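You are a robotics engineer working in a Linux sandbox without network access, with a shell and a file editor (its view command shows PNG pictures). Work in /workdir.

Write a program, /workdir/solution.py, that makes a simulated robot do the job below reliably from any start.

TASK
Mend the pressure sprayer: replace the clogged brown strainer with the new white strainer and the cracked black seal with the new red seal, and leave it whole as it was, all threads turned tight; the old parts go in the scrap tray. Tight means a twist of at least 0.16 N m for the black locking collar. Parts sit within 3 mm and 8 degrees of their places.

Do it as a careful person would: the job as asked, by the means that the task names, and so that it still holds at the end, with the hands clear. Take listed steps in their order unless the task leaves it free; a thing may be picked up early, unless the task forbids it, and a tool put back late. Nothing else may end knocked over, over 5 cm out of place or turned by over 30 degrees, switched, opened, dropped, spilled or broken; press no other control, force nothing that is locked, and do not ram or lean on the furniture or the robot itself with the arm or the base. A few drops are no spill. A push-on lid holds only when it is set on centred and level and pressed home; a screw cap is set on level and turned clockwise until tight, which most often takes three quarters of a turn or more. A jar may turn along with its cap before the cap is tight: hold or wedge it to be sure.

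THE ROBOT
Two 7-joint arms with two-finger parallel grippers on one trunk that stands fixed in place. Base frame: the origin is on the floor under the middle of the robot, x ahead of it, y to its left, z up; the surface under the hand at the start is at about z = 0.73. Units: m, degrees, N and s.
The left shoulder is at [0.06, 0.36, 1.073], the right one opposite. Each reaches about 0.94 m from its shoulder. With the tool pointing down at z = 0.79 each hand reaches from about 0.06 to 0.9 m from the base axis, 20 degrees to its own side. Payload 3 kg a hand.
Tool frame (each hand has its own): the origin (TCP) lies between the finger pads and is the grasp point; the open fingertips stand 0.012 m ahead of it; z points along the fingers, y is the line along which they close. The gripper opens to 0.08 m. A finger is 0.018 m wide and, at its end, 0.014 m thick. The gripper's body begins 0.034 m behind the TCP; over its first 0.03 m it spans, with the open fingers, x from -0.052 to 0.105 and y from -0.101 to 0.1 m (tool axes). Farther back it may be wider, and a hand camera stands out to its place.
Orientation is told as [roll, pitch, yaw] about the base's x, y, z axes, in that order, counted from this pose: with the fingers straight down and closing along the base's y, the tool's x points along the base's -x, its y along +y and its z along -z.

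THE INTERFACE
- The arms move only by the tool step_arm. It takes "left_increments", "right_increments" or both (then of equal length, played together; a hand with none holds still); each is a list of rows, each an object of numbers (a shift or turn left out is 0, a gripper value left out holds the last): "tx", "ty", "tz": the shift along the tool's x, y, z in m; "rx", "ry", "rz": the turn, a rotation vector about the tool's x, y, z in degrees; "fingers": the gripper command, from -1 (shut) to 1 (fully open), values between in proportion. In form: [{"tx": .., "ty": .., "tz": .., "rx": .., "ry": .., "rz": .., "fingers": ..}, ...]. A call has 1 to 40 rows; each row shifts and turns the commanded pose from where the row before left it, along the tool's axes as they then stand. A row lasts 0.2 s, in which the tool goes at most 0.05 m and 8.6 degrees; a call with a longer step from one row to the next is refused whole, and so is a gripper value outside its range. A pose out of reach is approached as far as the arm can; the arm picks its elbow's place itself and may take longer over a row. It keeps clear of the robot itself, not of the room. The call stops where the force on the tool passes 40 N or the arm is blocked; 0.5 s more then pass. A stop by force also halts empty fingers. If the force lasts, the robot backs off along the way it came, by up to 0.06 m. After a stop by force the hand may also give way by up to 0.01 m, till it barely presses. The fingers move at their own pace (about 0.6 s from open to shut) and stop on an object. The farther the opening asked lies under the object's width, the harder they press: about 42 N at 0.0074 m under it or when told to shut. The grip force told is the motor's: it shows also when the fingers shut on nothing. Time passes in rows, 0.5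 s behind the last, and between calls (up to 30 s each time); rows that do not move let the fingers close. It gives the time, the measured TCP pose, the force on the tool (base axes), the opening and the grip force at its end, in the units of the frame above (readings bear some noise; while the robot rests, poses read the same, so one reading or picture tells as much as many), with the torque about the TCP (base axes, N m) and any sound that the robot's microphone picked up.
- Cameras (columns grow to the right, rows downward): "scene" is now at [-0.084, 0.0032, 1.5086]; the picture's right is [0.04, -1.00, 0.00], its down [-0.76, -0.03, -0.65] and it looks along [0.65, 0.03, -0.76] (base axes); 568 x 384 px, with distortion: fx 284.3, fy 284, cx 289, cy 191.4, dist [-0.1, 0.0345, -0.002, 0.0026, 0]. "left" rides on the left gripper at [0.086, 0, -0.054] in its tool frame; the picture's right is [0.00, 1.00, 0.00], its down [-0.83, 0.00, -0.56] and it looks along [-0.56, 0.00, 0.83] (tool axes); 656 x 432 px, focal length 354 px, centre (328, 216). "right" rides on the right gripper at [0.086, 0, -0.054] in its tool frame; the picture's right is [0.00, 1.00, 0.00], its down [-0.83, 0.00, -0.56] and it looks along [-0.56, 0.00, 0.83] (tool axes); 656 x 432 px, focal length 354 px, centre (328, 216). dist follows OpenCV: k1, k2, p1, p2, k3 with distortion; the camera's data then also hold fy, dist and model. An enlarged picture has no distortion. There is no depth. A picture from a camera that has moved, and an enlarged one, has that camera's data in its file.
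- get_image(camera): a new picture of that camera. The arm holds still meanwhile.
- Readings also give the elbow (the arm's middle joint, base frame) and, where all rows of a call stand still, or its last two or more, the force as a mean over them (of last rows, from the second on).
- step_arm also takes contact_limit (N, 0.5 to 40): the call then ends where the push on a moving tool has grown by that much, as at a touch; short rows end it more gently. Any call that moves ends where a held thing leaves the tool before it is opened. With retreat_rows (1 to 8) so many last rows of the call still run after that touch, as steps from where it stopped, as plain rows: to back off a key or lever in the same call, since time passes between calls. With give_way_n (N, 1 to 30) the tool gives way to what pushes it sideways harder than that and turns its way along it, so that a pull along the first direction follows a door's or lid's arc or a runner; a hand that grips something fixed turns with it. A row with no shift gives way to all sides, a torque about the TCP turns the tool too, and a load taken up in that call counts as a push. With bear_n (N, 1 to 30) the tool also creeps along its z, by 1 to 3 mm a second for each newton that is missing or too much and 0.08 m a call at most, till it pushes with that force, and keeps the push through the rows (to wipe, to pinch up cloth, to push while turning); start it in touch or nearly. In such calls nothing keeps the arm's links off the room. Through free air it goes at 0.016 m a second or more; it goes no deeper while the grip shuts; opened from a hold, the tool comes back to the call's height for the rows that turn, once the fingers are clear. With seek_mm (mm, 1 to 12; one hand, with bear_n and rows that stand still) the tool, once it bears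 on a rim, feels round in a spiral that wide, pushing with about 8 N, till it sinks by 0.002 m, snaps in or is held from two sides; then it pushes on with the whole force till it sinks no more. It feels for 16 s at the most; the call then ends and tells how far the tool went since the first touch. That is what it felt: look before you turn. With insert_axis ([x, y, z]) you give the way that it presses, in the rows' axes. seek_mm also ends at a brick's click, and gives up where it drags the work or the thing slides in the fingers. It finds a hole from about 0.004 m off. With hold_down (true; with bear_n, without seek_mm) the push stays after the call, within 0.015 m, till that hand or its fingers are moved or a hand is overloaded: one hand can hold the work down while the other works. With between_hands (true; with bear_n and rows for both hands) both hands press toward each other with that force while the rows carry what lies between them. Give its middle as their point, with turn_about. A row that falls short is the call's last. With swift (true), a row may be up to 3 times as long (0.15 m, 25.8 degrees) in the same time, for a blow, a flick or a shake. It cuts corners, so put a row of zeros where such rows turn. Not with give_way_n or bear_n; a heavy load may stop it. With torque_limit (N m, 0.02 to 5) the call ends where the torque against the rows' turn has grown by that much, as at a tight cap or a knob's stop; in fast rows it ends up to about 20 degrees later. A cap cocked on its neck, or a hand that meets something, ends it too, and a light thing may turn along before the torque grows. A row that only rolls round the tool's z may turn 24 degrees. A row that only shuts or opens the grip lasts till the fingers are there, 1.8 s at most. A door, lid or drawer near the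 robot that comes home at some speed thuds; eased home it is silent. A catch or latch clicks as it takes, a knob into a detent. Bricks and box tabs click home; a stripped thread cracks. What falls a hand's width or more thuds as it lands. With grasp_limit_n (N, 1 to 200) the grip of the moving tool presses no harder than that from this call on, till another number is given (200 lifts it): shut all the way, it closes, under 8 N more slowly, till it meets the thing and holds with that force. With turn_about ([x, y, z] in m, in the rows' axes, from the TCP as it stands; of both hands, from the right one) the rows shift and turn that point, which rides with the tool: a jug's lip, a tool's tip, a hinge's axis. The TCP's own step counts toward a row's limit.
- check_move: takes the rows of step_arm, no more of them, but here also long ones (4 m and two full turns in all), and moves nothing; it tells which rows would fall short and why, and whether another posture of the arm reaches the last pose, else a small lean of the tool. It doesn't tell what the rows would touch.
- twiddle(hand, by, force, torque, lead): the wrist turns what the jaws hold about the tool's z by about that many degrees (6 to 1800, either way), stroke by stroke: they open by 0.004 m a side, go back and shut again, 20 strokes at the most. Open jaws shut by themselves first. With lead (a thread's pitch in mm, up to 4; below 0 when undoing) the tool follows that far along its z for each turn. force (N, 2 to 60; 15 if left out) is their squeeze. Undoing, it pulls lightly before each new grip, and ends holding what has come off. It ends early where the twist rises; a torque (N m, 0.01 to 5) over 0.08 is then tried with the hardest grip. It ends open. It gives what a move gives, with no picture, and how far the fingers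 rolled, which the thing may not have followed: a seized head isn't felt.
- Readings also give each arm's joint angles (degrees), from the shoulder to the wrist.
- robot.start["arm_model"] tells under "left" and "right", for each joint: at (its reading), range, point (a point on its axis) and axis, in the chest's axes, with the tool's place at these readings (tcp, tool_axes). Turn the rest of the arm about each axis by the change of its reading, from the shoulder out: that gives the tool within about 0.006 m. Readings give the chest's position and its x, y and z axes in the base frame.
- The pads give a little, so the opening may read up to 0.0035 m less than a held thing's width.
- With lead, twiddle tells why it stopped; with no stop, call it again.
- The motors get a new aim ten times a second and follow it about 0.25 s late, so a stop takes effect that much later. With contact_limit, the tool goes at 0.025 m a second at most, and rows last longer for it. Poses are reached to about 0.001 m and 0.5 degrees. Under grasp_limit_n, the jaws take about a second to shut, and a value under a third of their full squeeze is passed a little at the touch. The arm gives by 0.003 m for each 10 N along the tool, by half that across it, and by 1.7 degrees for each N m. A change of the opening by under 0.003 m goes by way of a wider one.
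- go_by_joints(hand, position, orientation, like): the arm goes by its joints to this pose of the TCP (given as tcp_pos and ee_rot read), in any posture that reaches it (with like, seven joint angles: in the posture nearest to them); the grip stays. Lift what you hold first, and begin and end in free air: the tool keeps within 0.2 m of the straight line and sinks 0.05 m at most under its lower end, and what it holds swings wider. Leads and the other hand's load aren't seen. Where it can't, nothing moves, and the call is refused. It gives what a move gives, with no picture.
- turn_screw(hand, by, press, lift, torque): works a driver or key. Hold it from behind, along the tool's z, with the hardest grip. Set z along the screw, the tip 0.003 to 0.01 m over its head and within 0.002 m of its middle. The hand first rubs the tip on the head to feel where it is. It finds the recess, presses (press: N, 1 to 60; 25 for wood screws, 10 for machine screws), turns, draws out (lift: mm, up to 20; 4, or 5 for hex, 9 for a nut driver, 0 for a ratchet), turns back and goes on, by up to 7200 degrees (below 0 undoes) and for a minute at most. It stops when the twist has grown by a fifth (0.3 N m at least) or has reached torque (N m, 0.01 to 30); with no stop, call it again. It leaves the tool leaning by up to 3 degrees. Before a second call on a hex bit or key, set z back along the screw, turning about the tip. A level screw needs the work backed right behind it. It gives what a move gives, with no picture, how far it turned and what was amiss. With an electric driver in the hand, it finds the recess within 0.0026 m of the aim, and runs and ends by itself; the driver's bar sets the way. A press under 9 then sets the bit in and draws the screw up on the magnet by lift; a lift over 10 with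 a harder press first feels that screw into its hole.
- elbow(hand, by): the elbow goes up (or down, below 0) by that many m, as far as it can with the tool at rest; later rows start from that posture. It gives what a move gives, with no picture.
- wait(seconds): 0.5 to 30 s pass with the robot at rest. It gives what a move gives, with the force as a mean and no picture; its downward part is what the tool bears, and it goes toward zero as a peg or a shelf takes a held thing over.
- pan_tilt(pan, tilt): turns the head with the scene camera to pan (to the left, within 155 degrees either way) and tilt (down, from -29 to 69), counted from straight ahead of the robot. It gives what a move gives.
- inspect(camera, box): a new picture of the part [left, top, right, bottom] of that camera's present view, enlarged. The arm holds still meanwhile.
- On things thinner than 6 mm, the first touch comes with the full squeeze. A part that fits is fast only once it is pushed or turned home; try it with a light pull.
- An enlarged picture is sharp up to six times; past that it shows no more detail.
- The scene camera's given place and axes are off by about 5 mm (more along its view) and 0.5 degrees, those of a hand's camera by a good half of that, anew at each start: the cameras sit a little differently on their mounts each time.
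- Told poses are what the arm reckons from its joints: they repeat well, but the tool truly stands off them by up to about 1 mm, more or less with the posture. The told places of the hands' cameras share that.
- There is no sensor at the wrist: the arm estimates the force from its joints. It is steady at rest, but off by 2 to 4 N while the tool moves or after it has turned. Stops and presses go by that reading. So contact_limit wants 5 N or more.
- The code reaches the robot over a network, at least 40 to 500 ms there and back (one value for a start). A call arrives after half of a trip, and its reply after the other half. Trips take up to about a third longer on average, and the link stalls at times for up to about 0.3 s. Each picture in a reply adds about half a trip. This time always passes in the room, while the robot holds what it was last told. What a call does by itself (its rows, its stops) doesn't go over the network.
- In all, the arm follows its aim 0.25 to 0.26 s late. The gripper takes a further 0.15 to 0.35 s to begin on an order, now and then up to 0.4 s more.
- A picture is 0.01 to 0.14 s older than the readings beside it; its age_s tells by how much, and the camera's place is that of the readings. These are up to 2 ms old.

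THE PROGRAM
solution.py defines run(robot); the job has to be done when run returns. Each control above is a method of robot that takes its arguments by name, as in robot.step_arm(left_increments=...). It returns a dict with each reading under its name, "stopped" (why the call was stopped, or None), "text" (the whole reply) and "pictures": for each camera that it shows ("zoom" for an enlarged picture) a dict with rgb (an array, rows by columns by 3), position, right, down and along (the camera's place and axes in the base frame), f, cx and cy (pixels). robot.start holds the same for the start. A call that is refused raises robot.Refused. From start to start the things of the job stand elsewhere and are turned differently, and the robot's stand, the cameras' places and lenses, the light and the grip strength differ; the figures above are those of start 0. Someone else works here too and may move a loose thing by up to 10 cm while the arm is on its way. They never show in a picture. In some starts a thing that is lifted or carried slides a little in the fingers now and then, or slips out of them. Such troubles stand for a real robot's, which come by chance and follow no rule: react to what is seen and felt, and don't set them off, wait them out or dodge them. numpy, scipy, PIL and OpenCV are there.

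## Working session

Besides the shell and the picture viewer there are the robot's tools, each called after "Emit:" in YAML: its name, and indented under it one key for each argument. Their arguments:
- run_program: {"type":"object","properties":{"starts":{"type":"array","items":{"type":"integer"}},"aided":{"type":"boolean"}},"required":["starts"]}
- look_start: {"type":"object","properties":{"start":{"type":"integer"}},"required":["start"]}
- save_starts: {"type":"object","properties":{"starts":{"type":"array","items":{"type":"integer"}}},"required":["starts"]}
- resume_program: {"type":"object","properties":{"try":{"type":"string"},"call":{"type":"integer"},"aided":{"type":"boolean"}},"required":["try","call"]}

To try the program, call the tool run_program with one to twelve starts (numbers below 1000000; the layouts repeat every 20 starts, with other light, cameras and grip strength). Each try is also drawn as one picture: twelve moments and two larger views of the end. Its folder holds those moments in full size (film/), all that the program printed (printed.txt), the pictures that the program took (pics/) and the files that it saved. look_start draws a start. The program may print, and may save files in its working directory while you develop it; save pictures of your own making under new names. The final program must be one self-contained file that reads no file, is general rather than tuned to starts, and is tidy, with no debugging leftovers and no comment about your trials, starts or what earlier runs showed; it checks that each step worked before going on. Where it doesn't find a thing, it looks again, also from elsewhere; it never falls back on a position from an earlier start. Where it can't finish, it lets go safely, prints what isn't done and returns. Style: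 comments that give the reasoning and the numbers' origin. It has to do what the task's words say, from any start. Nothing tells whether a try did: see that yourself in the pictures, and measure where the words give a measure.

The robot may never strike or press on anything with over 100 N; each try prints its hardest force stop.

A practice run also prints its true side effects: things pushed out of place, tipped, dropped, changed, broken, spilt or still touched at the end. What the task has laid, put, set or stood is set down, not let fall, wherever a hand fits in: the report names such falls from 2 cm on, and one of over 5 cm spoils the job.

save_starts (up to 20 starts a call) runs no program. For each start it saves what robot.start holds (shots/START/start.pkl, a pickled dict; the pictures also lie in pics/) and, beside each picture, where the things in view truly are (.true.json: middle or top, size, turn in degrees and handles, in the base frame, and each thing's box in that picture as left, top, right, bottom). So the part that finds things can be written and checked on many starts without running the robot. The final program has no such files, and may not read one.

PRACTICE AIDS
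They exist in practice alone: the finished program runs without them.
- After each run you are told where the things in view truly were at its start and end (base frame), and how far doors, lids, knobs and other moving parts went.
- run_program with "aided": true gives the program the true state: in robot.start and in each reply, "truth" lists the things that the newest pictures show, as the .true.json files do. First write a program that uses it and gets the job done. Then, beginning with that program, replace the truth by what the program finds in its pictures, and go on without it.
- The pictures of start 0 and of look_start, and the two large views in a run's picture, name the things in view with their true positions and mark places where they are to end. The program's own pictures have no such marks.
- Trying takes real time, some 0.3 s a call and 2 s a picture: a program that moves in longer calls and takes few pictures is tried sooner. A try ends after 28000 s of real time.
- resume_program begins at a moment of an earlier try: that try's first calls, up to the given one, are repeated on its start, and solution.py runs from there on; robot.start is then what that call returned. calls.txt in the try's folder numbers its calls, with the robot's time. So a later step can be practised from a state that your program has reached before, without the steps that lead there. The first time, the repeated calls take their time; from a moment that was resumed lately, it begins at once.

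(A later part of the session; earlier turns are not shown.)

```bash
cd /workdir; cat src/f_job.py
```

```text
# ---------------------------------------------------------------------------- finding things

TABLE = 0.73                    # about; the calibration finds the true height
TRIES = 8                       # at any one step: twice from each of the four sides that a hand looks from
STANDOFF = 0.045                # from so far off a grasp the camera sees the part past the fingers
CARRY, CREEP = 0.025, 0.012     # m a row: with a load, and close beside things


class Scout:
    """Moves the hands about the work place and finds things with the cameras."""

    def __init__(self, robot, parts):
        self.head, self.left, self.right = Head(robot), Hand(robot, "left"), Hand(robot, "right")
        self.bench = Bench(Pose(UP * (TABLE + BOARD_THICKNESS)), parts)     # as yet only its height is known
        self.setbacks = 0                   # in the present step

    def other(self, hand):
        return self.left if hand is self.right else self.right

    def nearer_hand(self, point):
        return min(self.left, self.right, key=lambda hand: apart(hand.shoulder, point))

    def may_take(self, hand, pose):
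        """Whether a pose seems in reach, with the hand (0.11 m in radius) 0.04 m off trunk, wall and parked hand."""
        other, body = self.other(hand), np.array([pose.at(-0.07), hand.wrist(pose)])
        parked = np.array([other.home.at(-0.12), other.wrist(other.home)])
        return (hand.may_reach(pose) and pose.foot[0] > 0.2
                and self.bench.board.to_local(body)[:, 1].min() > WALL + 0.15
                and np.linalg.norm(body - parked[:, None], axis=2).min() > 0.26
                and all(apart(body[1], place) > 0.04 for place in hand.barred))

    def clear_height(self, hand, pose, straight=False):
        """How high a pose must be to clear all things; over the board a load has only the sprayer to clear."""
        bench, level = self.bench, Pose(np.zeros(3), pose.axes)
        under = tallest = bench.board.foot[2] + TALLEST
        if straight and bench.on_board(pose.foot, -0.04):
            under = max([bench.neck.foot[2]] + [p.pose.foot[2] + p.shape.height for p in bench.stack()])
        fingers, body = (lowest_corner(boxes, pose.axes) for boxes in (finger_boxes(WIDE_OPEN), BODY))
        load = hand.part.shape.lowest(level @ hand.grip) if hand.part else 0.0
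        return max(under - min(load, fingers), tallest - body) + 0.02

    def crossing(self, hand, goal, straight=False):
        """The poses over the hand and over a goal between which the way is clear."""
        height = max(self.clear_height(hand, pose, straight) for pose in (hand.aim, goal))
        return [Pose(at_height(pose.foot, max(pose.foot[2], height)), pose.axes) for pose in (hand.aim, goal)]

    def reaches(self, hand, goal, room=None):
        """Whether the arm can come down to a pose without flipping its wrist, and with room for the forearm."""
        above = self.crossing(hand, goal)[1]
        high = hand.posture(above)
        low = None if high is None else hand.follow(high, [above, goal])
        return (low is not None and abs(high[4] - low[4]) < 75
                and (not room or room.clearance(hand.arm.forearm(low)) > Arm.RADIUS + 6 * MM))

    def low_way(self, hand, goal):
        """The poses by which a load can be carried straight and low to over a goal, or None."""
        risen, above = self.crossing(hand, goal, straight=True)
        is_ring = hand.part.shape in (SEAL, COLLAR)
        for places in (self.bench.detour(risen.foot, above.foot) if is_ring else [], []):
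            way = [hand.between(risen, above, share) for share in np.linspace(0, 1, len(places) + 2)]
            for pose, place in zip(way[1:], places):
                pose.foot[:2] = place[:2]
            if hand.follow(hand.joints, [hand.aim, *way, goal]) is not None:
                return way
        return None

    def transit(self, hand, goal):
        """Up, across and down. A load that keeps its attitude is carried low and slowly."""
        way = hand.part and angle(hand.aim.up, goal.up) < 30 and self.low_way(hand, goal)
        if way:
            hand.go(*way, goal, pace=CARRY)
        else:
            risen, above = self.crossing(hand, goal)
            hand.go(risen)
            hand.fly(above)
            hand.go(goal)

    def park(self, hand):
        if np.linalg.norm(hand.aim.foot - hand.home.foot) > 0.02:
            self.transit(hand, hand.home)

    def travel(self, hand, goal):
        self.park(self.other(hand))
        self.transit(hand, goal)

    def look_down(self, hand, point, aside=np.zeros(3)):
        """Aim the hand's camera at a point from 0.45 m over the board, as near to `aside` of it as the arm gets."""
        place = at_height(point + aside, self.bench.board.foot[2] + 0.45)
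        easy = at_height(hand.shoulder + [0.42, -0.2 * hand.side, 0], place[2])     # at half the arm's reach
        for eye in np.linspace(place, easy, 10, endpoint=False):
            # The camera looks 34 degrees off the tool's axis, so the tool leans nearly as far the other way.
            attitudes = [swing(-UP, point - eye) @ tool_axes(yaw) @ spin(Y, 30) for yaw in range(0, 360, 15)]
            poses = [Pose(eye - axes @ hand.mount.foot, axes) for axes in attitudes]
            poses = [pose for pose in poses if angle(pose.up, -UP) < 36 and self.may_take(hand, pose)]
            for pose in sorted(poses, key=hand.roll_to):
                if self.reaches(hand, pose):
                    self.travel(hand, pose)
                    return

    def survey(self, hand, centre, without=None):
        """The free room around a point. Each view leaves shadows and glare, so it takes three; nine after a setback."""
        views, sides = [], [(0.09, 180), (0.09, 300), (0.09, 60)]
        for distance, side in sides + [(0.25, side) for side in range(90, 450, 60) if self.setbacks]:
            self.look_down(hand, centre, distance * spin(UP, side) @ X)
            views.append(hand.look(centre, WHOLE))
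            hand.green = views[-1].green = self.bench.green_in(views[-1])
        for part in self.bench.parts:
            if part.see_through and part not in self.bench.stack() + [without, self.left.part, self.right.part]:
                self.bench.see_loose(views, part)
        return Room(self.bench, views, centre, without)

    def find_sprayer(self):
        """Find the sprayer by its yellow knob; the true one, unlike its pictures, has the board around it."""
        bench, rise = self.bench, NECK_HEIGHT + HEAD_SEAT
        knob_height = bench.board.foot[2] + rise + HEAD.height - 9 * MM         # of its middle
        for pan in (None, 30, -30):
            if pan:
                self.head.turn(pan, 48)
            view = self.head.look(self.head.whole.on_plane(self.head.whole.centre, TABLE)[0], 1.0)
            _, _, sizes, middles = cv2.connectedComponentsWithStats(np.uint8(view.mask("yellow")))
            found = []
            for knob in view.on_plane(middles[1:][sizes[1:, 4] > 10], knob_height):
                guess = Pose(at_height(knob, bench.board.foot[2] + rise))
                score, head = best_match([view], HEAD, [guess], lattice((0.02, 0.02, 0), 2 * MM), 2 * MM)
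                boards = [Pose(head.at(-rise), spin(UP, yaw)) for yaw in range(-45, 46)]
                framed, board = best_match([view], BOARD, boards, lattice((9 * MM, 9 * MM, 0), 3 * MM), 3 * MM)
                found.append((score + framed, head, board))
            for _, head, board in best_first(found)[:3]:
                close = self.head.look(head.to_world(HEAD.middle), 0.2)
                score, head = best_match([close], HEAD, [head], lattice((6 * MM, 6 * MM, 0), MM), MM)
                if score > 0.35:            # half of what a thing in plain sight has
                    board = Fit([view], BOARD, board, 5 * MM, (0, 0, 2), reach=4 * MM).pose
                    bench.board = Pose(head.at(-rise), board.axes)
                    self.head.green = bench.green_in(view)
                    bench.see_leaflet(view)
                    return
        raise Trouble("the sprayer was not found")

    def calibrate(self, hand):
        """Find how the hand's camera truly sits, and give the sprayer's head as this arm reckons it.

        Half a turn of the hand shows the error across the tool, a lean that along it, and a far
        view that of the camera's axes.
        """
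        head = self.bench.neck.shifted(UP * HEAD_SEAT)
        yaw = hand.bearing(head.foot)
        sights = []
        for turn, lean, place in ((0, 0, (0.05, 0, -0.17)), (0, 0, (0, 0, -0.075)),
                                  (180, 0, (0, 0, -0.075)), (60, -38, (0, 0, -0.095))):
            middle = head.to_world(HEAD.middle)
            axes = tool_axes(yaw - hand.side * (turn - 20)) @ spin(Y, lean)
            self.travel(hand, Pose(middle + axes @ place, axes))
            view = hand.look(middle, 0.11 if sights else 0.16)
            seen = head                     # sought over many times any camera's error, then finely for its depth
            for reach, step in (((0.045, 0.045, 0.03), 2 * MM), ((0.006, 0.006, 0.012), 0.7 * MM)):
                _, seen = best_match([view], HEAD, [seen], lattice(reach, step) @ view.camera.axes.T, 0.7 * step)
            fit = Fit([view], HEAD, seen, 0.01, 0, reach=MM)
            if fit.share < SURE:
                raise Mishap(f"the {hand.name} camera does not see the sprayer")
            if not sights:
                head = fit.pose
                hand.green = self.bench.green_in(hand.look(middle, WHOLE))
            sure = np.linalg.inv(np.linalg.inv(fit.weight) + np.eye(3) * (0.2 * MM) ** 2)     # with the arm's own noise
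            sights.append((hand.pose, view.camera.to_local(fit.pose.to_world(HEAD.middle)), np.linalg.cholesky(sure).T))

        def mount(x):
            return hand.mount @ Pose(x[:3], Rotation.from_rotvec(x[3:6]).as_matrix())

        def misses(x):
            seen = [weight @ ((tool @ mount(x)).to_world(point) - x[6:]) for tool, point, weight in sights]
            return np.concatenate(seen + [x[:3] / (4 * MM), x[3:6] / np.radians(0.25)])      # the mount's stated errors

        x = least_squares(misses, np.r_[np.zeros(6), head.to_world(HEAD.middle)], x_scale=MM).x
        if np.abs(misses(x)).max() > 8:     # standard errors: so far off is only a false find
            raise Mishap(f"the {hand.name} camera's views of the sprayer disagree")
        hand.mount = mount(x)
        return x[6:] - HEAD.middle

    def get_bearings(self):
        """Find the sprayer, and make both arms agree on where it is."""
        self.park(self.left)
        self.park(self.right)
        self.find_sprayer()
        self.left.arm.wall = self.right.arm.wall = self.bench.board.foot[1] + WALL
        main = self.nearer_hand(self.bench.neck.foot)
        second = self.calibrate(self.other(main))
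        self.bench.board.foot = second - UP * (NECK_HEIGHT + HEAD_SEAT)
        difference = self.calibrate(main) - second
        self.bench.board.foot += difference
        self.other(main).offset += difference
        self.other(main).aim = self.other(main).aim.shifted(difference)

    def find_tray(self):
        """Find the tray from above: where it was, or else over either half of the board."""
        bench, hand = self.bench, self.nearer_hand(self.bench.neck.foot)
        halves = [bench.board.to_world(np.array([x, y, 0])) for x in (-0.05, 0.05) for y in (-0.18, 0.18)]
        for place in ([bench.tray.foot] if bench.tray else []) + halves:
            self.look_down(hand, place)
            if bench.see_tray(hand.look(place, 0.3 if bench.tray else 0.45)):
                return
        raise Trouble("the scrap tray was not found")

    def guesses(self, part):
        """Where a part may be: where it was or fell, where the scene camera has it, then where the hands see it."""
        bench, doubtful = self.bench, []
        last, part.pose = part.pose, None
        if last:
            yield last
        if part.lost_at is not None:
            yield Pose(at_height(part.lost_at, bench.floor(part.lost_at)))
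        for camera, x, y in ([(self.head, 0.05, y) for y in (-0.25, 0.25)]
                             + [(None, x, y) for x in (0.13, -0.1) for y in (-0.05, -0.35, 0.25)]):
            place = bench.board.to_world(np.array([x, y, 0]))
            if camera:
                self.park(self.left)
                self.park(self.right)
                view = camera.look(place, 0.46)
            else:
                hand = self.nearer_hand(place)
                self.look_down(hand, place)
                view = hand.look(place, WHOLE)
            view.green = bench.green_in(view)
            for attitudes in (part.attitudes[:1], part.attitudes[1:]):
                found = bench.spot(view, part, attitudes)
                yield from [pose for score, pose in found[:3] if score > 0.5]
                doubtful += found
        yield from [pose for score, pose in best_first(doubtful)[:25] if score > CHANCE]

    def look_for(self, hand, part, guess):
        """A part's pose at or around a guess, or None. Two views have to agree on it.

        From above little hides it; from the side, past the tank rather than over it, its tilt shows.
        """
        bench, middle = self.bench, guess.to_world(part.shape.middle)

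        def shown(view, near, reach):
            return recognise([view], part, near, reach, (10, 20), bench.solids(), either_end=True, wary=True)

        self.look_down(hand, middle)
        above = hand.look(middle, 0.24)
        seen = shown(above, guess, (0.02, 0.02, 0))
        for _, near in [] if seen else bench.spot(above, part, part.attitudes)[:3]:
            seen = seen or shown(above, near, (4 * MM, 4 * MM, 0))
        if not seen:
            return None
        middle = seen.to_world(part.shape.middle)
        aside = 0.24 * unit(np.cross(UP, middle - bench.neck.foot))
        aside *= np.sign(aside @ (hand.shoulder - middle))
        for turn in (0, 180, 90, 270):
            self.look_down(hand, middle, spin(UP, turn) @ aside)
            side = hand.look(middle, 0.15)
            pose = shown(side, seen, (6 * MM, 6 * MM, 0.012))
            if pose:
                depths = np.arange(-15, 16)[:, None] * MM * unit(middle - side.camera.foot)
                _, pose = best_match([above, side], part.shape, [pose], depths, MM, bench.solids())
                fit = Fit([above, side], part.shape, pose, 3 * MM, 3, bench.solids(), grade=0.4 * MM)
                skin = fit.pose.to_world(part.skin)
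                sunk = max(bench.floor(skin).min() - skin[:, 2].min(), 0)
                if fit.share > SURE and sunk < 8 * MM:      # the tray's bright corners mirror rings under the floor
                    return fit.pose.shifted(UP * sunk)
        return None

    def find(self, part):
        """Find a loose part; gives the hand that saw it."""
        tried = []
        for guess in self.guesses(part):
< truncated lines 267-597 >
...se(at_height(hand.aim.foot, pose.foot[2]), hand.aim.axes), pose, pace=CARRY)
        else:
            self.travel(hand, pose)

    def see_on_tank(self, hand, part, rise=0.0):
        """Look whether a part sits on the tank, well or badly; the hand stays over it."""
        bench = self.bench
        guess = bench.seat(part).shifted(UP * rise)
        top = guess.at(part.shape.height)
        self.hover(hand, top)
        view = hand.look(top - UP * 0.015, 0.11)
        others = bench.solids(part)
        seen = recognise([view], part, guess.shifted(UP * 2 * MM), (4 * MM, 4 * MM, 8 * MM), (8,), others)
        if seen:
            # One view leaves the depth open by some 2 mm; so if the proper place explains it as well, that is taken.
            free = Fit([view], part.shape, seen, MM, 1, others, reach=MM)
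            proper = Fit([view], part.shape, guess, (MM, MM, 0.2 * MM), 0, others)
            if max(free.share, proper.share) < SURE:        # the bare neck's rings pass for half a white strainer
                seen = None
            elif proper.score + proper.share > free.score + free.share - 0.18:
                seen = proper.pose
        if seen or part in bench.stack():
            part.pose = seen
        return seen is not None

    def top_of_tank(self):
        """The uppermost thing on the tank, as (shape, upright pose, what may hide it)."""
        bench, stack = self.bench, self.bench.stack()
        if not stack:
            return NECK, bench.neck, []
        shape = stack[-1].shape
        return shape, Pose(stack[-1].pose.at(shape.height) - UP * shape.height), bench.solids(stack[-1])

    def lift_off(self, hand, part):
        """Take the part that the hand has just seen on the tank straight up and off it."""
        top = part.pose.at(part.shape.height)
        pose = Pose(top - UP * (part.shape.height - part.shallow - FINGERTIP), hand.aim.axes)
        hand.open(opening(part.rim))
        hand.go(pose.shifted(UP * 0.03))
        if hand.feel(-UP * 0.03, slow=0) > 3 * MM or not hand.shut(part.rim):
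            hand.open(opening(part.rim))
            raise Mishap(f"the fingers did not close on the {part.name}")
        hand.hold(part, part.pose)
        shape, under, others = self.top_of_tank()
        hand.go(pose.shifted(UP * (under.foot[2] + shape.height + 0.025 - (pose @ hand.grip).foot[2])), pace=CREEP)
        view = self.look_at_grip(hand)
        if Fit([view], shape, under, MM, 1, others + [(part.shape, hand.pose @ hand.grip)]).share < CHANCE:
            hand.feel(pose.foot - hand.aim.foot)
            hand.release()
            raise Mishap(f"what was under the {part.name} came along with it")

    def collar_rise(self, hand):
        """How far the collar stands over its tight place, seen from between the open fingers."""
        part = self.collar
        view = hand.look(part.pose.at(0.025), 0.11)
        guess, others = Pose(part.pose.foot), self.bench.solids(part)
        _, guess = best_match([view], COLLAR, [guess], lattice((2 * MM, 2 * MM, 5 * MM), MM), 0.7 * MM, others)
        fit = Fit([view], COLLAR, guess, (MM, MM, 2 * MM), 1, others)
        if fit.share < FOUND:
            raise Mishap("the collar is not in sight")
        part.pose = fit.pose
        return part.pose.foot[2] - self.bench.seat(part).foot[2]

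    def wind_back(self, hand, way):
        """Open the fingers around the collar and roll back for a stroke; `way` is 1 to undo, -1 to tighten.

        Gives the lowest pose for the grip: the pump's knob is under the palm, which stays 2 mm over it.
        """
        knob = self.bench.seat(self.pump).at(PUMP.height)
        lowest = at_height(self.collar.pose.at(COLLAR.height), knob[2] - PALM + 2 * MM)
        above = lowest + UP * 4 * MM
        upright, back = tool_axes(hand.angles(hand.aim)[2]), tool_axes(hand.easy_yaw(above) - way * self.STROKE / 2)
        hand.open(opening(self.collar.rim))
        hand.go(Pose(at_height(above, hand.aim.foot[2]), upright), Pose(above, upright), Pose(above, back),
                pace=CREEP, roll=23)
        return Pose(lowest, hand.aim.axes)

    def turn_collar(self, hand, start, degrees, travel, **options):
        """Grip the collar and turn it, following the thread by `travel`; False if the turn was stopped."""
        hand.go(start, pace=2 * MM)
        if not hand.shut(self.collar.rim, squeeze=35):
            raise Mishap("the fingers did not close on the collar")
        return hand.move(start.turned(spin(UP, degrees), start.foot).shifted(UP * travel), **options)

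    def comes_off(self, hand):
        """Lift the gripped collar, or put it back if the tank comes along.

        The tank is too light to be felt, so its shoulder is compared from picture to picture. From
        17 mm up a collar that slips is out of the fingers before it can catch its thread again.
        """
        start, neck = hand.aim, self.bench.neck.foot
        before, rises = hand.look(neck, WHOLE), np.arange(-2, 19) * MM
        points = self.bench.board.to_world(np.vstack([lattice((0.055, 0.055, 0), MM), lattice((0.01, 0.11, 0), MM)]))
        points += UP * FIXTURES[0, 1, 2]        # the tank's shoulder, with the tops of handle and wand
        for lift in UP * np.c_[[7, 17]] * MM:
            hand.go(start.shifted(lift), pace=4 * MM)
            after, hiding = hand.look(neck, WHOLE), [(HEAD, self.collar.pose), (HEAD, self.collar.pose.shifted(lift))]
            shown = points[before.sees(points, hiding) & after.sees(points, hiding) & after.sees(points + lift, hiding)]
            was = sample(before.log, before.project(shown))
            changes = [np.std(sample(after.log, after.project(shown + UP * rise)) - was) for rise in rises]
            if rises[np.argmin(changes)] > lift[2] / 2:
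                hand.feel(-lift)
                return False
        hand.hold(self.collar, self.collar.pose.shifted(lift))
        return True

    def unscrew(self, hand):
        """Undo the collar; ends holding it, lifted clear of its thread."""
        for _ in range(10):
            start = self.wind_back(hand, 1)
            needed = (THREAD - self.collar_rise(hand)) / PITCH * 360
            degrees = np.clip(needed + 130, 90, self.STROKE)        # the height is good to a third of a turn
            limit = self.TIGHT + self.DRIFT * np.clip(needed + 40, 0, degrees)
            self.turn_collar(hand, start, degrees, PITCH * degrees / 360, roll=14, torque_limit=float(limit))
            self.collar.pose = self.collar.pose.shifted(hand.aim.foot - start.foot)
            if hand.roll_to(start) < 40:
                # A collar that has only just caught its thread jams backward; a little forward frees it.
                self.turn_collar(hand, self.wind_back(hand, -1).shifted(UP * MM), -60, -PITCH / 6, torque_limit=1.0)
            elif degrees > needed + 60 and self.comes_off(hand):
                return
        raise Trouble("the collar does not come off")

    def has_come_off(self, part, rise=0.0):
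        """Whether a part is off the tank already, as after a slip; it is then looked for when it is needed."""
        if self.see_on_tank(self.main, part, rise):
            return False
        if not part.taken:
            raise Mishap(f"the {part.name} is not seen on the tank")
        return True

    def take_off_collar(self):
        hand, room = self.main, None
        if not hand.part:
            if self.has_come_off(self.collar, THREAD / 2):
                return
            room = self.survey(hand, self.side_of_board(hand))
            self.travel(hand, Pose(self.collar.pose.at(0.09), tool_axes(hand.bearing(self.collar.pose.foot))))
            self.unscrew(hand)
            hand.go(hand.aim.shifted(UP * 0.06), pace=CREEP)        # straight up off the pump
        self.set_aside(hand, room)

    def take_out_pump(self):
        hand = self.main
        if not hand.part:
            if self.has_come_off(self.pump):
                return
            self.lift_off(hand, self.pump)
        self.lower_into(hand, STAND, self.bench.stand, [], self.bench.stand.foot[2], 0.025)

    def take_out(self, part):
        """Scrap an old part. If it falls where it cannot be had, the sprayer is mended first, which makes room."""
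        astray = part.taken and not self.holder(part) and part not in self.bench.stack()
        if not astray or self.setbacks < TRIES // 2:
            self.scrap(part)

    def scrap(self, part):
        """Take an old part off the tank, or from where it has fallen, and set it down in the tray."""
        bench, hand = self.bench, self.holder(part)
        self.find_tray()
        room = self.survey(hand or self.main, bench.tray.foot)
        may_be_on_tank = part in bench.stack() or not (part.pose or self.new_strainer.brought)
        if not hand and may_be_on_tank and self.see_on_tank(self.main, part):
            hand = self.main
            self.lift_off(hand, part)
        hand = hand or self.pick_up(part, to_fit=False)
        # The places keep a flange 7 mm off the walls. The seal goes toward one end, the strainer to the other.
        places = lattice((0.051, 0.021, 0), 0.01) + UP * TRAY_BOXES[0, 1, 2]
        wanted = X * (-0.02 if part is self.old_seal else 0.05)
        spots = [(0.05 * apart(place, wanted), bench.tray.to_world(place)) for place in places]
        # Only if the fingers fit in nowhere do they stop short, with their thick halves over the rim.
        spots += [(cost + 0.02, spot + UP * 0.014) for cost, spot in spots]
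        if not (self.put_down(hand, room, spots) and self.is_scrapped(part)):
            raise Mishap(f"the {part.name} is not in the tray")

    def is_scrapped(self, part):
        """Look whether an old part lies in the tray."""
        bench, seen = self.bench, None
        self.find_tray()
        if part.pose:
            view = self.main.look(part.pose.to_world(part.shape.middle), 0.16)
            seen = recognise([view], part, part.pose, (6 * MM, 6 * MM, 0), (8,), bench.solids(part))
        if not seen:
            self.find(part)
        return bench.in_tray(part.pose.to_world(part.skin)).all()

    def check_tray(self):
        for part in (self.old_seal, self.old_strainer):
            if self.holder(part) or not self.is_scrapped(part):
                self.scrap(part)

    def install(self, part):
        """Put a part on the tank, the collar on top of its thread, and see that it sits right."""
        hand, rise = self.holder(part), THREAD if part is self.collar else 0.0
        if part.brought and not hand:
            if self.see_on_tank(self.main, part, rise):
                if self.sits(part, rise):
                    return
                hand = self.main
                self.lift_off(hand, part)
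            elif part is not self.order[0] and self.find(part) and part.pose.foot[2] < self.bench.neck.foot[2]:
                self.install(self.order[self.order.index(part) - 1])       # its fall may have knocked that one off
        hand = hand or self.pick_up(part, to_fit=True)
        part.brought = True
        if not from_top(hand.grip):
            taker = self.hand_over(hand)
            if not taker:
                self.set_aside(hand)
                raise Mishap(f"the {part.name} could not be taken by its top")
            hand = taker
        # The collar hides more of what is under it, so it is measured from higher up.
        hover = 0.045 if part is self.collar else 0.025
        self.lower_into(hand, *self.top_of_tank(), self.bench.seat(part).foot[2] + rise, hover)
        if not (self.see_on_tank(hand, part, rise) and self.sits(part, rise)):
            raise Mishap(f"the {part.name} does not sit right")

    def sits(self, part, rise):
        """Whether a part was seen in its place.

        Stricter than the task: a seal on its spigot is only 2 mm high. Over a missing part it is 8 mm low, or more.
        """
        miss = part.pose.at(part.shape.height) - self.bench.seat(part).at(part.shape.height + rise)
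        return np.hypot(*miss[:2]) < 3 * MM and -6 * MM < miss[2] < 1.5 * MM and angle(part.pose.up, UP) < 2.5

    def tighten(self):
        """Screw the collar down until, at its tight height, it stops a fresh turn at once.

        Long strokes end 75 degrees short of the thread's end, as judged by the collar's height.
        The rest goes in short, slow ones, over which the torque reading has little room to drift.
        """
        hand, tight, short = self.main, False, 45
        self.hover(hand, self.collar.pose.at(COLLAR.height))
        for _ in range(14):
            lowest = self.wind_back(hand, -1)
            rise = self.collar_rise(hand)
            if tight and rise < 1.2 * MM:
                return
            degrees = float(np.clip(rise / PITCH * 360 - 75, short, self.STROKE))
            travel = np.clip(rise, 0, PITCH * degrees / 360)
            self.turn_collar(hand, lowest.shifted(UP * travel), -degrees, -travel, roll=12 if degrees > short else 4,
                             torque_limit=self.TIGHT + self.DRIFT * (degrees - short))
            tight = "torque" in hand.stopped and hand.roll_to(lowest) < 15
            self.collar.pose = self.collar.pose.shifted(-UP * travel)
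        raise Trouble("the collar does not get tight")

    def attempt(self, step):
        """Do a step, again after each mishap."""
        self.setbacks = 0
        while self.setbacks < TRIES:
            try:
                return step()
            except Mishap as mishap:
                print(f"Setback: {mishap}.")
                self.setbacks += 1
        raise Trouble(f"{TRIES} tries went wrong")

    def clear_hands(self):
        """Set down what is still held, on a free place or else by touch, and take the hands away."""
        for hand in (self.left, self.right):
            if hand.part and self.setbacks < 2:
                self.set_aside(hand)
            elif hand.part:
                spot = self.side_of_board(hand) + X * 0.05      # in reach however near the board stands
                self.travel(hand, hand.resting(tool_axes(hand.bearing(spot)), spot + UP * TALLEST))
                if hand.feel(-UP * TALLEST) > 8 * MM and not hand.stopped:
                    raise Mishap(f"the {hand.part.name} could not be lowered")
                hand.release()
            else:
                hand.open(hand.width + 6 * MM)      # the fingers may still be on the collar
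            self.park(hand)


def run(robot):
    job = Job(robot)
    steps = job.steps()
    try:
        while steps:
            job.attempt(steps[0][1])
            steps.pop(0)
        print("The sprayer is mended and the old parts are in the scrap tray.")
    except (Trouble, robot.Refused) as trouble:
        print(f"Stopped: {trouble}. Not done: {', '.join(name for name, _ in steps)}.")
    try:
        job.attempt(job.clear_hands)
    except (Trouble, robot.Refused):
        print("Not done: the hands are not clear of the work.")
```

```bash
cd /workdir; sed -n 262,600p src/f_job.py
```

```text
    def find(self, part):
        """Find a loose part; gives the hand that saw it."""
        tried = []
        for guess in self.guesses(part):
            middle = guess.to_world(part.shape.middle)
            if all(np.linalg.norm(middle - place) > 0.03 for place in tried):
                tried.append(middle)
                hand = self.nearer_hand(middle)
                part.pose = self.look_for(hand, part, guess)
                if part.pose:
                    return hand
        raise Mishap(f"the {part.name} was not found")


# ---------------------------------------------------------------------------- handling parts

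class Handler(Scout):
    """Picks parts up, passes them from hand to hand and puts them down."""

    def choose(self, hand, room, options, suits):
        """The best of options (cost, tool pose, points in the tool's axes, ...) that the arm reaches.

        Clearance counts up to 15 mm, less the cost; 2 mm is the least that the survey can vouch for.
        After setbacks chance has a say, so that what went wrong is not just done again.
        """
        ranked, chance = [], np.random.default_rng(self.setbacks)
        for option in options:
            cost, pose, points = option[:3]
            clearance = min(room.clearance(pose.to_world(points)), room.clearance(hand.wrist(pose)[None]) - Arm.RADIUS)
            if clearance > 2 * MM and self.may_take(hand, pose):
                cost += MM * (0.01 * hand.twist(pose) + max(self.setbacks - 1, 0) * chance.random())
                ranked.append((min(clearance, 15 * MM) - cost, option))
        ranked = (option for _, option in best_first(ranked) if suits(option))
        return next((o for o in itertools.islice(ranked, 300) if self.reaches(hand, o[1], room)), None)

    def grasps(self, part):
        """The ways to take a loose part, as (cost, tool pose, the hand's points, radius held, opening).

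        The cost is the clearance that it takes to make up for a grip that is not plain, upright and centred.
        Past 58 degrees of tilt the hand's body would be on the table before the fingers.
        """
        up = part.pose.up
        frame = Pose(part.pose.foot, swing(UP, up) @ spin(UP, np.degrees(np.arctan2(up[1], up[0]))))     # y is level
        grips = [(0.25 * MM * abs(lean) + 0.8 * abs(off), top_grip(part.deep, lean).shifted(X * off), part.bands[-1])
                 for lean in range(-25, 26, 5) for off in (-4 * MM, 0, 4 * MM)]
        leans = range(0, 360, 5 if part.shape is SEAL else 10)      # so low a thing leaves the hand few ways
        grips += [(10 * MM, grip_at(height, lean), band) for band in part.bands for lean in leans
                  for height in np.linspace(*band[:2], 2 * round((band[1] - band[0]) / 0.014) + 1)[1::2]]
        fine = part.shape.skin(spacing=2 * MM)          # no flange may come under the pads
        grips = [g for g in grips if box_distance(hand_boxes(2 * g[2][2] + 4 * MM), g[1].to_local(fine)) > 1.5 * MM]
        # In a tight place the fingers open less, or come askew to a lying part and turn it as they close.
        openings = [(PLAY, 0), (LEAST_PLAY, 0)]
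        openings += [(0.55 * MM * abs(skew), skew) for skew in (-40, -20, 20, 40) if abs(up[2]) < 0.5]
        skin = frame.to_world(part.skin)
        for turned, (cost, grip, (low, high, radius)) in itertools.product(turnings(frame), grips):
            square = turned @ grip
            tilt = angle(square.up, -UP)
            for play, skew in openings if tilt < 58 else ():
                pose, width = square.turned(spin(UP, skew), square.foot), opening(radius, play)
                points = pose.to_world(np.vstack([hand_points(width), hand_points(2 * radius)]))
                rise = max(0.0, (self.bench.floor(points) - points[:, 2]).max() + 2 * MM)
                pose = pose.shifted(UP * rise)
                # Raised off the floor, the pads still have to lie on 3 mm of the part's widest line.
                line = pose.to_local(frame.at(np.arange(low + MM / 2, high, MM)[:, None]))
                on_pads = np.abs(line[:, ::2] - [0, FINGERTIP - PAD]).max(axis=1) < PAD - MM / 2
                if on_pads.sum() >= 3 and box_distance(hand_boxes(width), pose.to_local(skin)) > 3 * MM:
                    awkward = rise + 0.1 * MM * tilt + abs(play - PLAY) + 8 * MM * self.bench.roofed(points)
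                    yield cost + awkward, pose, hand_points(width), radius, width

    def way_out(self, room, part, pose, width):
        """A shift from a grasp to the open sky, along which the hand can come in and leave with the part; or None."""
        skin, points = part.pose.to_world(part.skin), pose.to_world(hand_points(width))
        load, touching = (pose @ gripped(pose, part.pose)).to_world(part.skin), min(room.clearance(skin), 0) - MM
        ways = [UP, -pose.up] + [spin(UP, side) @ unit([2, 0, 1]) for side in range(0, 360, 20)]
        for length, way in itertools.product((STANDOFF, 0.08, 0.12), ways):
            if not self.bench.roofed(np.vstack([load, points]) + length * way) and all(
                    room.clearance(points + shift) > MM and room.clearance(load + shift) > touching
                    and box_distance(hand_boxes(width), pose.to_local(skin - shift)) > MM
                    for shift in np.arange(length, 0, -0.01)[:, None] * way):
                return length * way
        return None

    def meetings(self, giver, part, grip, radius):
        """Poses (giver's, taker's) in which the other hand can take a part by its top, the easiest first."""
        taker, giving = self.other(giver), grip.inverse()
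        points = giving.to_world(np.vstack([hand_points(2 * radius), hand_points(opening(radius))]))
        boxes = np.vstack([finger_boxes(2 * part.rim), hand_boxes(opening(part.rim))])
        takes = turnings(top_grip(part.deep, 0))
        takes = [(min(box_distance(boxes, take.to_local(points)), 0.01), take) for take in takes]

        def strain(hand, pose):         # 1 is about the limit; easiest is to point half down, half at the other hand
            return max(angle(pose.up, [0.2, -hand.side, -1]) / 55, hand.twist(pose) / 140)

        # Between the shoulders and over the board, high enough for a hand on its side to clear all things.
        place = np.array([max(self.bench.neck.foot[0] - 0.08, 0.5), 0.02, self.bench.board.foot[2] + TALLEST + 0.1])
        found = []
        for tilt, aside, roll in itertools.product(range(0, 91, 15), (-25, 0, 25), range(0, 360, 15)):
            axes = spin(UP, aside) @ spin(X, -taker.side * tilt) @ spin(UP, roll)
            pose = Pose(place - axes @ part.shape.middle, axes)
            effort = strain(giver, pose @ giving)
            for gap, take in takes if effort < 1 else ():
                if gap > 3 * MM and strain(taker, pose @ take) < 1:
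                    found.append((effort ** 2 + strain(taker, pose @ take) ** 2 - 50 * gap, pose @ giving, pose @ take))
        return [pair for _, *pair in sorted(found, key=lambda item: item[0])]

    def plan_grasp(self, part, room, to_fit):
        """The hand, its pose, the radius held and the opening.

        A part to be fitted is taken by its top, or else so as to suit a handover, or else anyhow.
        """
        nearer, grasps = self.nearer_hand(part.pose.foot), list(self.grasps(part))
        for choosy, hand in itertools.product((True, False) if to_fit else (False,), (nearer, self.other(nearer))):
            def suits(option):
                _, pose, _, radius, width = option
                grip = gripped(pose, part.pose)
                return (self.way_out(room, part, pose, width) is not None
                        and (not choosy or from_top(grip) or self.meetings(hand, part, grip, radius)))
            choice = self.choose(hand, room, grasps, suits)
            if choice:
                return hand, choice[1], *choice[3:]
        raise Mishap(f"no hand can get at the {part.name}")

    def pick_up(self, part, to_fit):
        """Find a loose part and take it; gives the hand that holds it."""
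        hand = self.find(part)
        room = self.survey(hand, part.pose.to_world(part.shape.middle), part)
        for _ in range(4):
            hand, pose, radius, width = self.plan_grasp(part, room, to_fit)
            way = self.way_out(room, part, pose, width)
            hand.open(width)
            self.travel(hand, pose.shifted(way))
            try:
                self.take(hand, part, pose, unit(way), radius)
            finally:
                hand.go(Pose(pose.foot + way, hand.aim.axes), pace=CARRY)
            if hand.part:
                return hand
        raise Mishap(f"the {part.name} does not lie still")

    def take(self, hand, part, pose, way, radius):
        """Close in on a part and grip it, unless a last look from close by calls for a new plan."""
        planned, width = part.pose, hand.width
        hand.go(pose.shifted(way * STANDOFF), pace=CREEP)
        close = hand.look(planned.to_world(part.shape.middle), part.shape.height + 0.07)
        seen = recognise([close], part, planned, [8 * MM] * 3, (8, 16), self.bench.solids(part), either_end=True)
        if not seen:
            raise Mishap(f"the {part.name} is no longer where it was")
        part.pose = seen
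        held_at = UP * planned.to_local(pose.foot)[2]
        correction = seen.to_world(held_at) - planned.to_world(held_at)
        if np.linalg.norm(correction) > 5 * MM or angle(seen.up, planned.up) > 4:
            return
        pose = pose.turned(swing(planned.up, seen.up), pose.foot).shifted(np.maximum(correction, [-1, -1, -MM]))
        hand.go(pose.shifted(way * 0.04))
        if hand.feel(-way * 0.04, slow=0) > 4 * MM or not hand.shut(radius):
            hand.open(width)
            raise Mishap(f"the fingers did not close on the {part.name}")
        hand.hold(part, seen)

    def hand_over(self, giver):
        """Let the other hand take the held part by its top; gives that hand, or None if they cannot meet."""
        taker, part = self.other(giver), giver.part
        for give, take in self.meetings(giver, part, giver.grip, giver.held_width / 2)[:60:3]:
            ready = take.shifted(-take.up * 0.1)
            if self.reaches(giver, give) and self.reaches(taker, ready) and self.reaches(taker, take):
                break
        else:
            return None
        self.travel(giver, give)
        taker.open(opening(part.rim))
        taker.fly(ready)
        taker.go(take.shifted(-take.up * 0.04))
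        planned = give @ giver.grip
        view = taker.look(planned.to_world(part.shape.middle), part.shape.height + 0.06)
        giver.rest()
        view.blinds += [(giver.pose, low, high) for low, high in hand_boxes(giver.width)]
        seen = recognise([view], part, planned, [0.01] * 3, (8, 16)) or planned
        take = Pose(seen.foot, swing(planned.up, seen.up) @ planned.axes) @ planned.inverse() @ take
        taker.go(take.shifted(-take.up * 0.03))
        taken = taker.feel(take.up * 0.03, slow=0) < 4 * MM and taker.shut(part.rim)
        if taken:
            giver.release()
            taker.hold(part, seen)
        else:
            taker.open(opening(part.rim))
        free = giver if taken else taker
        free.go(free.aim.shifted(-free.aim.up * 0.08))
        free.fly(free.home)
        return taker if taken else None

    def look_at_grip(self, hand):
        """A view of the held part and of what is just under it."""
        shape, held = hand.part.shape, hand.aim @ hand.grip
        view = hand.look(held.at(0.6 * shape.height - 0.015), 0.095 + 0.3 * shape.height)
        hand.check_grip(view)
        return view

    def put_down(self, hand, room, spots):
        """Set the held part down as it lay or stood, on the freest of the spots (cost, place); False if none is."""
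        part = hand.part
        points = np.vstack([hand_points(round(hand.width + 2 * LEAST_PLAY, 3)), hand.grip.to_world(part.skin)])
        poses = [hand.resting(spin(UP, turn) @ hand.aim.axes, np.zeros(3)) for turn in range(0, 360, 15)]
        options = [(cost, pose.shifted(spot), points, spot) for cost, spot in spots for pose in poses]
        choice = self.choose(hand, room, options, lambda option: not self.bench.roofed(option[1].to_world(points)))
        if not choice:
            return False
        _, pose, _, spot = choice
        self.travel(hand, pose.shifted(UP * 0.035))         # over the tray's rim, should that have been moved
        self.look_at_grip(hand)
        if self.bench.in_tray(spot):
            hiding = self.bench.solids() + [(part.shape, hand.pose @ hand.grip)]
            fit = Fit([hand.look(spot, WHOLE)], TRAY, self.bench.tray, 2 * MM, (0, 0, 2), hiding, grade=0.6 * MM)
            if fit.count > 20 and fit.share < CHANCE:
                raise Mishap("the tray is no longer where it was")
        hand.go(hand.resting(hand.aim.axes, spot + UP * 0.03))
        if hand.feel(-UP * 0.032, limit=7) > 8 * MM:        # aimed 2 mm deep, so that it does touch
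            hand.go(hand.aim.shifted(UP * 0.02))
            raise Mishap(f"something is in the way of the {part.name}")
        hand.release(LEAST_PLAY)
        hand.go(hand.aim.shifted(UP * 0.04), pace=CREEP)
        return True

    def set_aside(self, hand, room=None):
        """Put the held part on a free place on the board, on the hand's own side (the given room) if there is one."""
        for owner, known in ((hand, room), (self.other(hand), None)):
            middle = self.side_of_board(owner)
            spots = middle + lattice((0.15, 0.13, 0), 0.02)
            spots = spots[self.bench.on_board(spots, 0.045) & ~self.bench.in_tray(spots)]
            if self.put_down(hand, known or self.survey(hand, middle), [(0.02 * apart(s, middle), s) for s in spots]):
                return
        raise Mishap(f"there is no room to put the {hand.part.name} down")

    def side_of_board(self, hand):
        """A place on the board where a hand clears both the tank's wand and the pump's tube."""
        return self.bench.board.to_world(np.array([-0.05, 0.235 * hand.side, 0]))

    def lower_into(self, hand, mouth, pose, others, seat, hover):
        """Lower the held part along the axis of a thing (shape `mouth` at `pose`) until its foot is at height `seat`.

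        Both are measured in one picture, so what error the camera still has drops out.
        """
        part, axes = hand.part, tool_axes(hand.bearing(pose.foot))
        self.travel(hand, hand.resting(axes, pose.at(mouth.height + hover)))
        for gap in (hover, 6 * MM):
            hand.go(hand.resting(axes, pose.at(mouth.height + gap)))
            view = self.look_at_grip(hand)
            hiding = others + [(part.shape, hand.pose @ hand.grip)]
            # The rims are rings within rings, so a search can land a ring off; the expected place competes with it.
            _, found = best_match([view], mouth, [pose], lattice((6 * MM, 6 * MM, 0), MM), 0.7 * MM, hiding)
            fits = [Fit([view], mouth, guess, (MM, MM, 0.3 * MM), 0, hiding) for guess in (pose, found)]
            fit = fits[1] if fits[1].share > fits[0].share + 0.1 else fits[0]
            if fit.share > FOUND:
                pose = fit.pose
            elif gap == hover:
                self.set_aside(hand)
                raise Mishap(f"the place for the {part.name} is not in sight")
        start = hand.resting(axes, pose.at(mouth.height + 3 * MM))
        if not self.peck(hand, start, pose.foot[2] + mouth.height + 4 * MM - seat):
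            hand.go(start.shifted(UP * hover), pace=CREEP)
            raise Mishap(f"the {part.name} did not go in")
        hand.release()

    @staticmethod
    def peck(hand, start, depth):
        """Go down by `depth`; False if the part will not.

        The play is about as small as the servos' error, 0.5 mm. Where the part catches, it is
        lifted off and tried a little to one side. Fingertips that reach under its rim land first,
        a few mm early; it then sinks home by itself.
        """
        height, bottom = start.foot[2], start.foot[2] - depth
        for nudge in [0 * X] + [0.8 * MM * spin(UP, side) @ X for side in (0, 120, 240, 60, 180, 300)]:
            hand.go(Pose(at_height(start.foot + nudge, height), start.axes))
            entry = min(9 * MM, height - bottom)
            hand.feel(-UP * entry, slow=entry)
            if not hand.stopped and hand.aim.foot[2] > bottom + MM:
                hand.feel(UP * (bottom - hand.aim.foot[2]), slow=8 * MM)
            if hand.pose.foot[2] < bottom + 10 * MM:
                return True
            height = hand.pose.foot[2] + 4 * MM
        return False


def from_top(grip):
    """Whether a part is held so nearly along its axis that the hand can fit it."""
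    return angle(grip.up, -UP) < 26


# ---------------------------------------------------------------------------- the job

class Job(Handler):
    """The repair, step by step. Each step looks at how things stand first, so it can be tried again."""

    STROKE = 270                # degrees: what the last joint gives with a margin
    TIGHT = 0.45                # N m: the 0.16 asked for, and twice the reading's noise of 0.15
    DRIFT = 0.006               # N m: so much the torque reading may change with each degree that the wrist rolls

    def __init__(self, robot):
        self.old_strainer, self.new_strainer = strainer("old strainer", "brown"), strainer("new strainer", "white")
        self.old_seal, self.new_seal = seal("old seal", "black"), seal("new seal", "red")
        self.pump, self.collar = pump(), collar()
        self.order = [self.new_strainer, self.new_seal, self.pump, self.collar]
        super().__init__(robot, [self.old_strainer, self.old_seal] + self.order)

    def steps(self):
        return [("find the sprayer", self.find_whole_sprayer),
                ("take off the collar", self.take_off_collar),
                ("take out the pump", self.take_out_pump),
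                ("take out the old seal", lambda: self.take_out(self.old_seal)),
                ("take out the old strainer", lambda: self.take_out(self.old_strainer)),
                ("fit the new strainer", lambda: self.install(self.new_strainer)),
                ("fit the new seal", lambda: self.install(self.new_seal)),
                ("put back the pump", lambda: self.install(self.pump)),
                ("put back the collar", lambda: self.install(self.collar)),
                ("tighten the collar", self.tighten),
                ("see both old parts into the scrap tray", self.check_tray)]

    @property
    def main(self):
        """The hand that works at the sprayer."""
        return self.nearer_hand(self.bench.neck.foot)

    def holder(self, part):
        return next((hand for hand in (self.left, self.right) if hand.part is part), None)

    def find_whole_sprayer(self):
        self.get_bearings()
        for part in (self.old_strainer, self.old_seal, self.pump, self.collar):
            part.pose = self.bench.seat(part)

    def hover(self, hand, top):
        """Bring the hand over the top of the sprayer; after each setback it looks from another side."""
        pose = Pose(top + UP * STANDOFF, tool_axes(hand.bearing(top) - 30 * hand.side * (self.setbacks % 4)))
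        if apart(hand.aim.foot, top) < 0.01:
            hand.go(Pose(at_height(hand.aim.foot, pose.foot[2]), hand.aim.axes), pose, pace=CARRY)
        else:
            self.travel(hand, pose)
```

View /workdir/runs/035_start227/film.png

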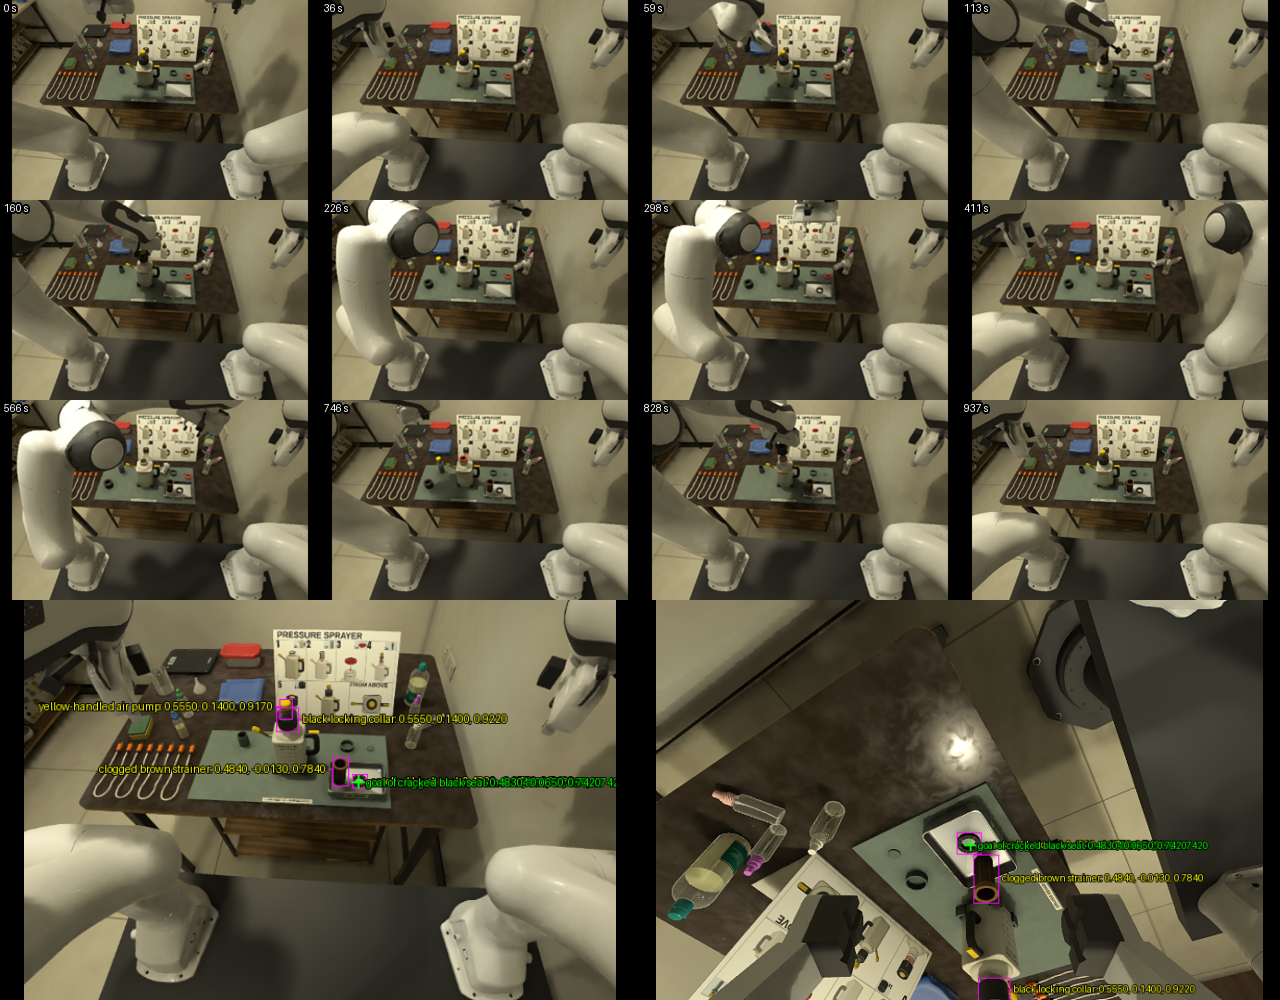

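```bash
cd /workdir; awk '{print substr($0,1,150)}' runs/035_start227/calls.txt | sed -n 255,360p | cut -c1-130; ls runs/035_start227/pics | grep png | sed -n 60,130p | tr '\n' ' '
```

```text
255 412.3 s inspect
256 413.8 s go_by_joints
257 415.0 s wait
258 415.2 s inspect
259 417.5 s go_by_joints
260 418.7 s wait
261 419.0 s inspect
262 423.7 s go_by_joints
263 424.9 s wait
264 425.1 s inspect
265 427.3 s go_by_joints
266 428.5 s wait
267 428.8 s inspect
268 431.4 s go_by_joints
269 432.6 s wait
270 432.9 s inspect
271 435.9 s go_by_joints
272 437.1 s wait
273 437.3 s inspect
274 439.1 s go_by_joints
275 440.3 s wait
276 440.5 s inspect
277 447.8 s step_arm
278 450.4 s go_by_joints
279 452.4 s step_arm
280 453.6 s wait
281 453.8 s inspect
282 455.1 s step_arm
283 457.4 s step_arm
284 459.4 s step_arm
285 460.6 s step_arm
286 466.1 s step_arm
287 467.3 s wait
288 467.5 s inspect
289 469.5 s step_arm
290 470.7 s wait
291 470.9 s inspect
292 473.0 s step_arm
293 474.2 s wait
294 474.5 s inspect
295 477.4 s step_arm
296 478.6 s wait
297 478.9 s inspect
298 483.6 s go_by_joints
299 484.8 s wait
300 485.0 s inspect
301 487.5 s go_by_joints
302 488.7 s wait
303 488.9 s inspect
304 491.2 s go_by_joints
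305 492.4 s wait
306 492.7 s inspect
307 496.2 s step_arm
308 497.4 s wait
309 497.7 s inspect
310 500.6 s step_arm
311 501.8 s wait
312 502.1 s inspect
313 510.4 s step_arm
314 512.5 s step_arm
315 513.7 s wait
316 513.9 s inspect
317 515.1 s step_arm
318 517.0 s step_arm
319 518.3 s step_arm
320 519.7 s step_arm
321 521.2 s step_arm
322 523.1 s step_arm
323 526.8 s go_by_joints
324 529.5 s go_by_joints
325 530.6 s step_arm
326 531.8 s wait
327 532.0 s inspect
328 533.5 s step_arm
329 536.1 s go_by_joints
330 537.3 s wait
331 537.5 s inspect
332 541.4 s go_by_joints
333 542.6 s wait
334 542.9 s inspect
335 544.8 s go_by_joints
336 546.1 s wait
337 546.3 s inspect
338 550.2 s go_by_joints
339 551.4 s wait
340 551.6 s inspect
341 553.9 s go_by_joints
342 555.1 s wait
343 555.4 s inspect
344 557.3 s go_by_joints
345 558.6 s wait
346 558.8 s inspect
347 561.9 s go_by_joints
348 563.1 s wait
349 563.3 s inspect
350 566.5 s go_by_joints
351 567.7 s wait
352 568.0 s inspect
353 573.7 s go_by_joints
354 575.0 s wait
355 575.2 s inspect
356 577.0 s go_by_joints
357 578.2 s wait
358 578.4 s inspect
359 580.2 s go_by_joints
360 581.5 s wait
286_zoom.png 289_zoom.png 293_zoom.png 296_zoom.png 299_zoom.png 302_zoom.png 305_zoom.png 309_zoom.png 312_zoom.png 315_zoom.png 320_zoom.png 328_zoom.png 331_zoom.png 334_zoom.png 337_zoom.png 341_zoom.png 344_zoom.png 347_zoom.png 350_zoom.png 353_zoom.png 359_zoom.png 370_zoom.png 375_zoom.png 378_zoom.png 381_zoom.png 384_zoom.png 387_zoom.png 390_zoom.png 393_zoom.png 397_zoom.png 400_zoom.png 403_zoom.png 406_zoom.png 412_zoom.png 423_zoom.png 435_zoom.png 438_zoom.png 446_zoom.png 449_zoom.png 453_zoom.png 456_zoom.png 459_zoom.png 462_zoom.png 465_zoom.png 470_zoom.png 478_zoom.png 481_zoom.png 487_zoom.png 492_zoom.png 495_zoom.png 498_zoom.png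 501_zoom.png 504_zoom.png 510_zoom.png 517_zoom.png 520_zoom.png 528_zoom.png 532_zoom.png 536_zoom.png 539_zoom.png 542_zoom.png 545_zoom.png 550_zoom.png 557_zoom.png 560_zoom.png 569_zoom.png 574_zoom.png 581_zoom.png 589_zoom.png 596_zoom.png 603_zoom.png 
```

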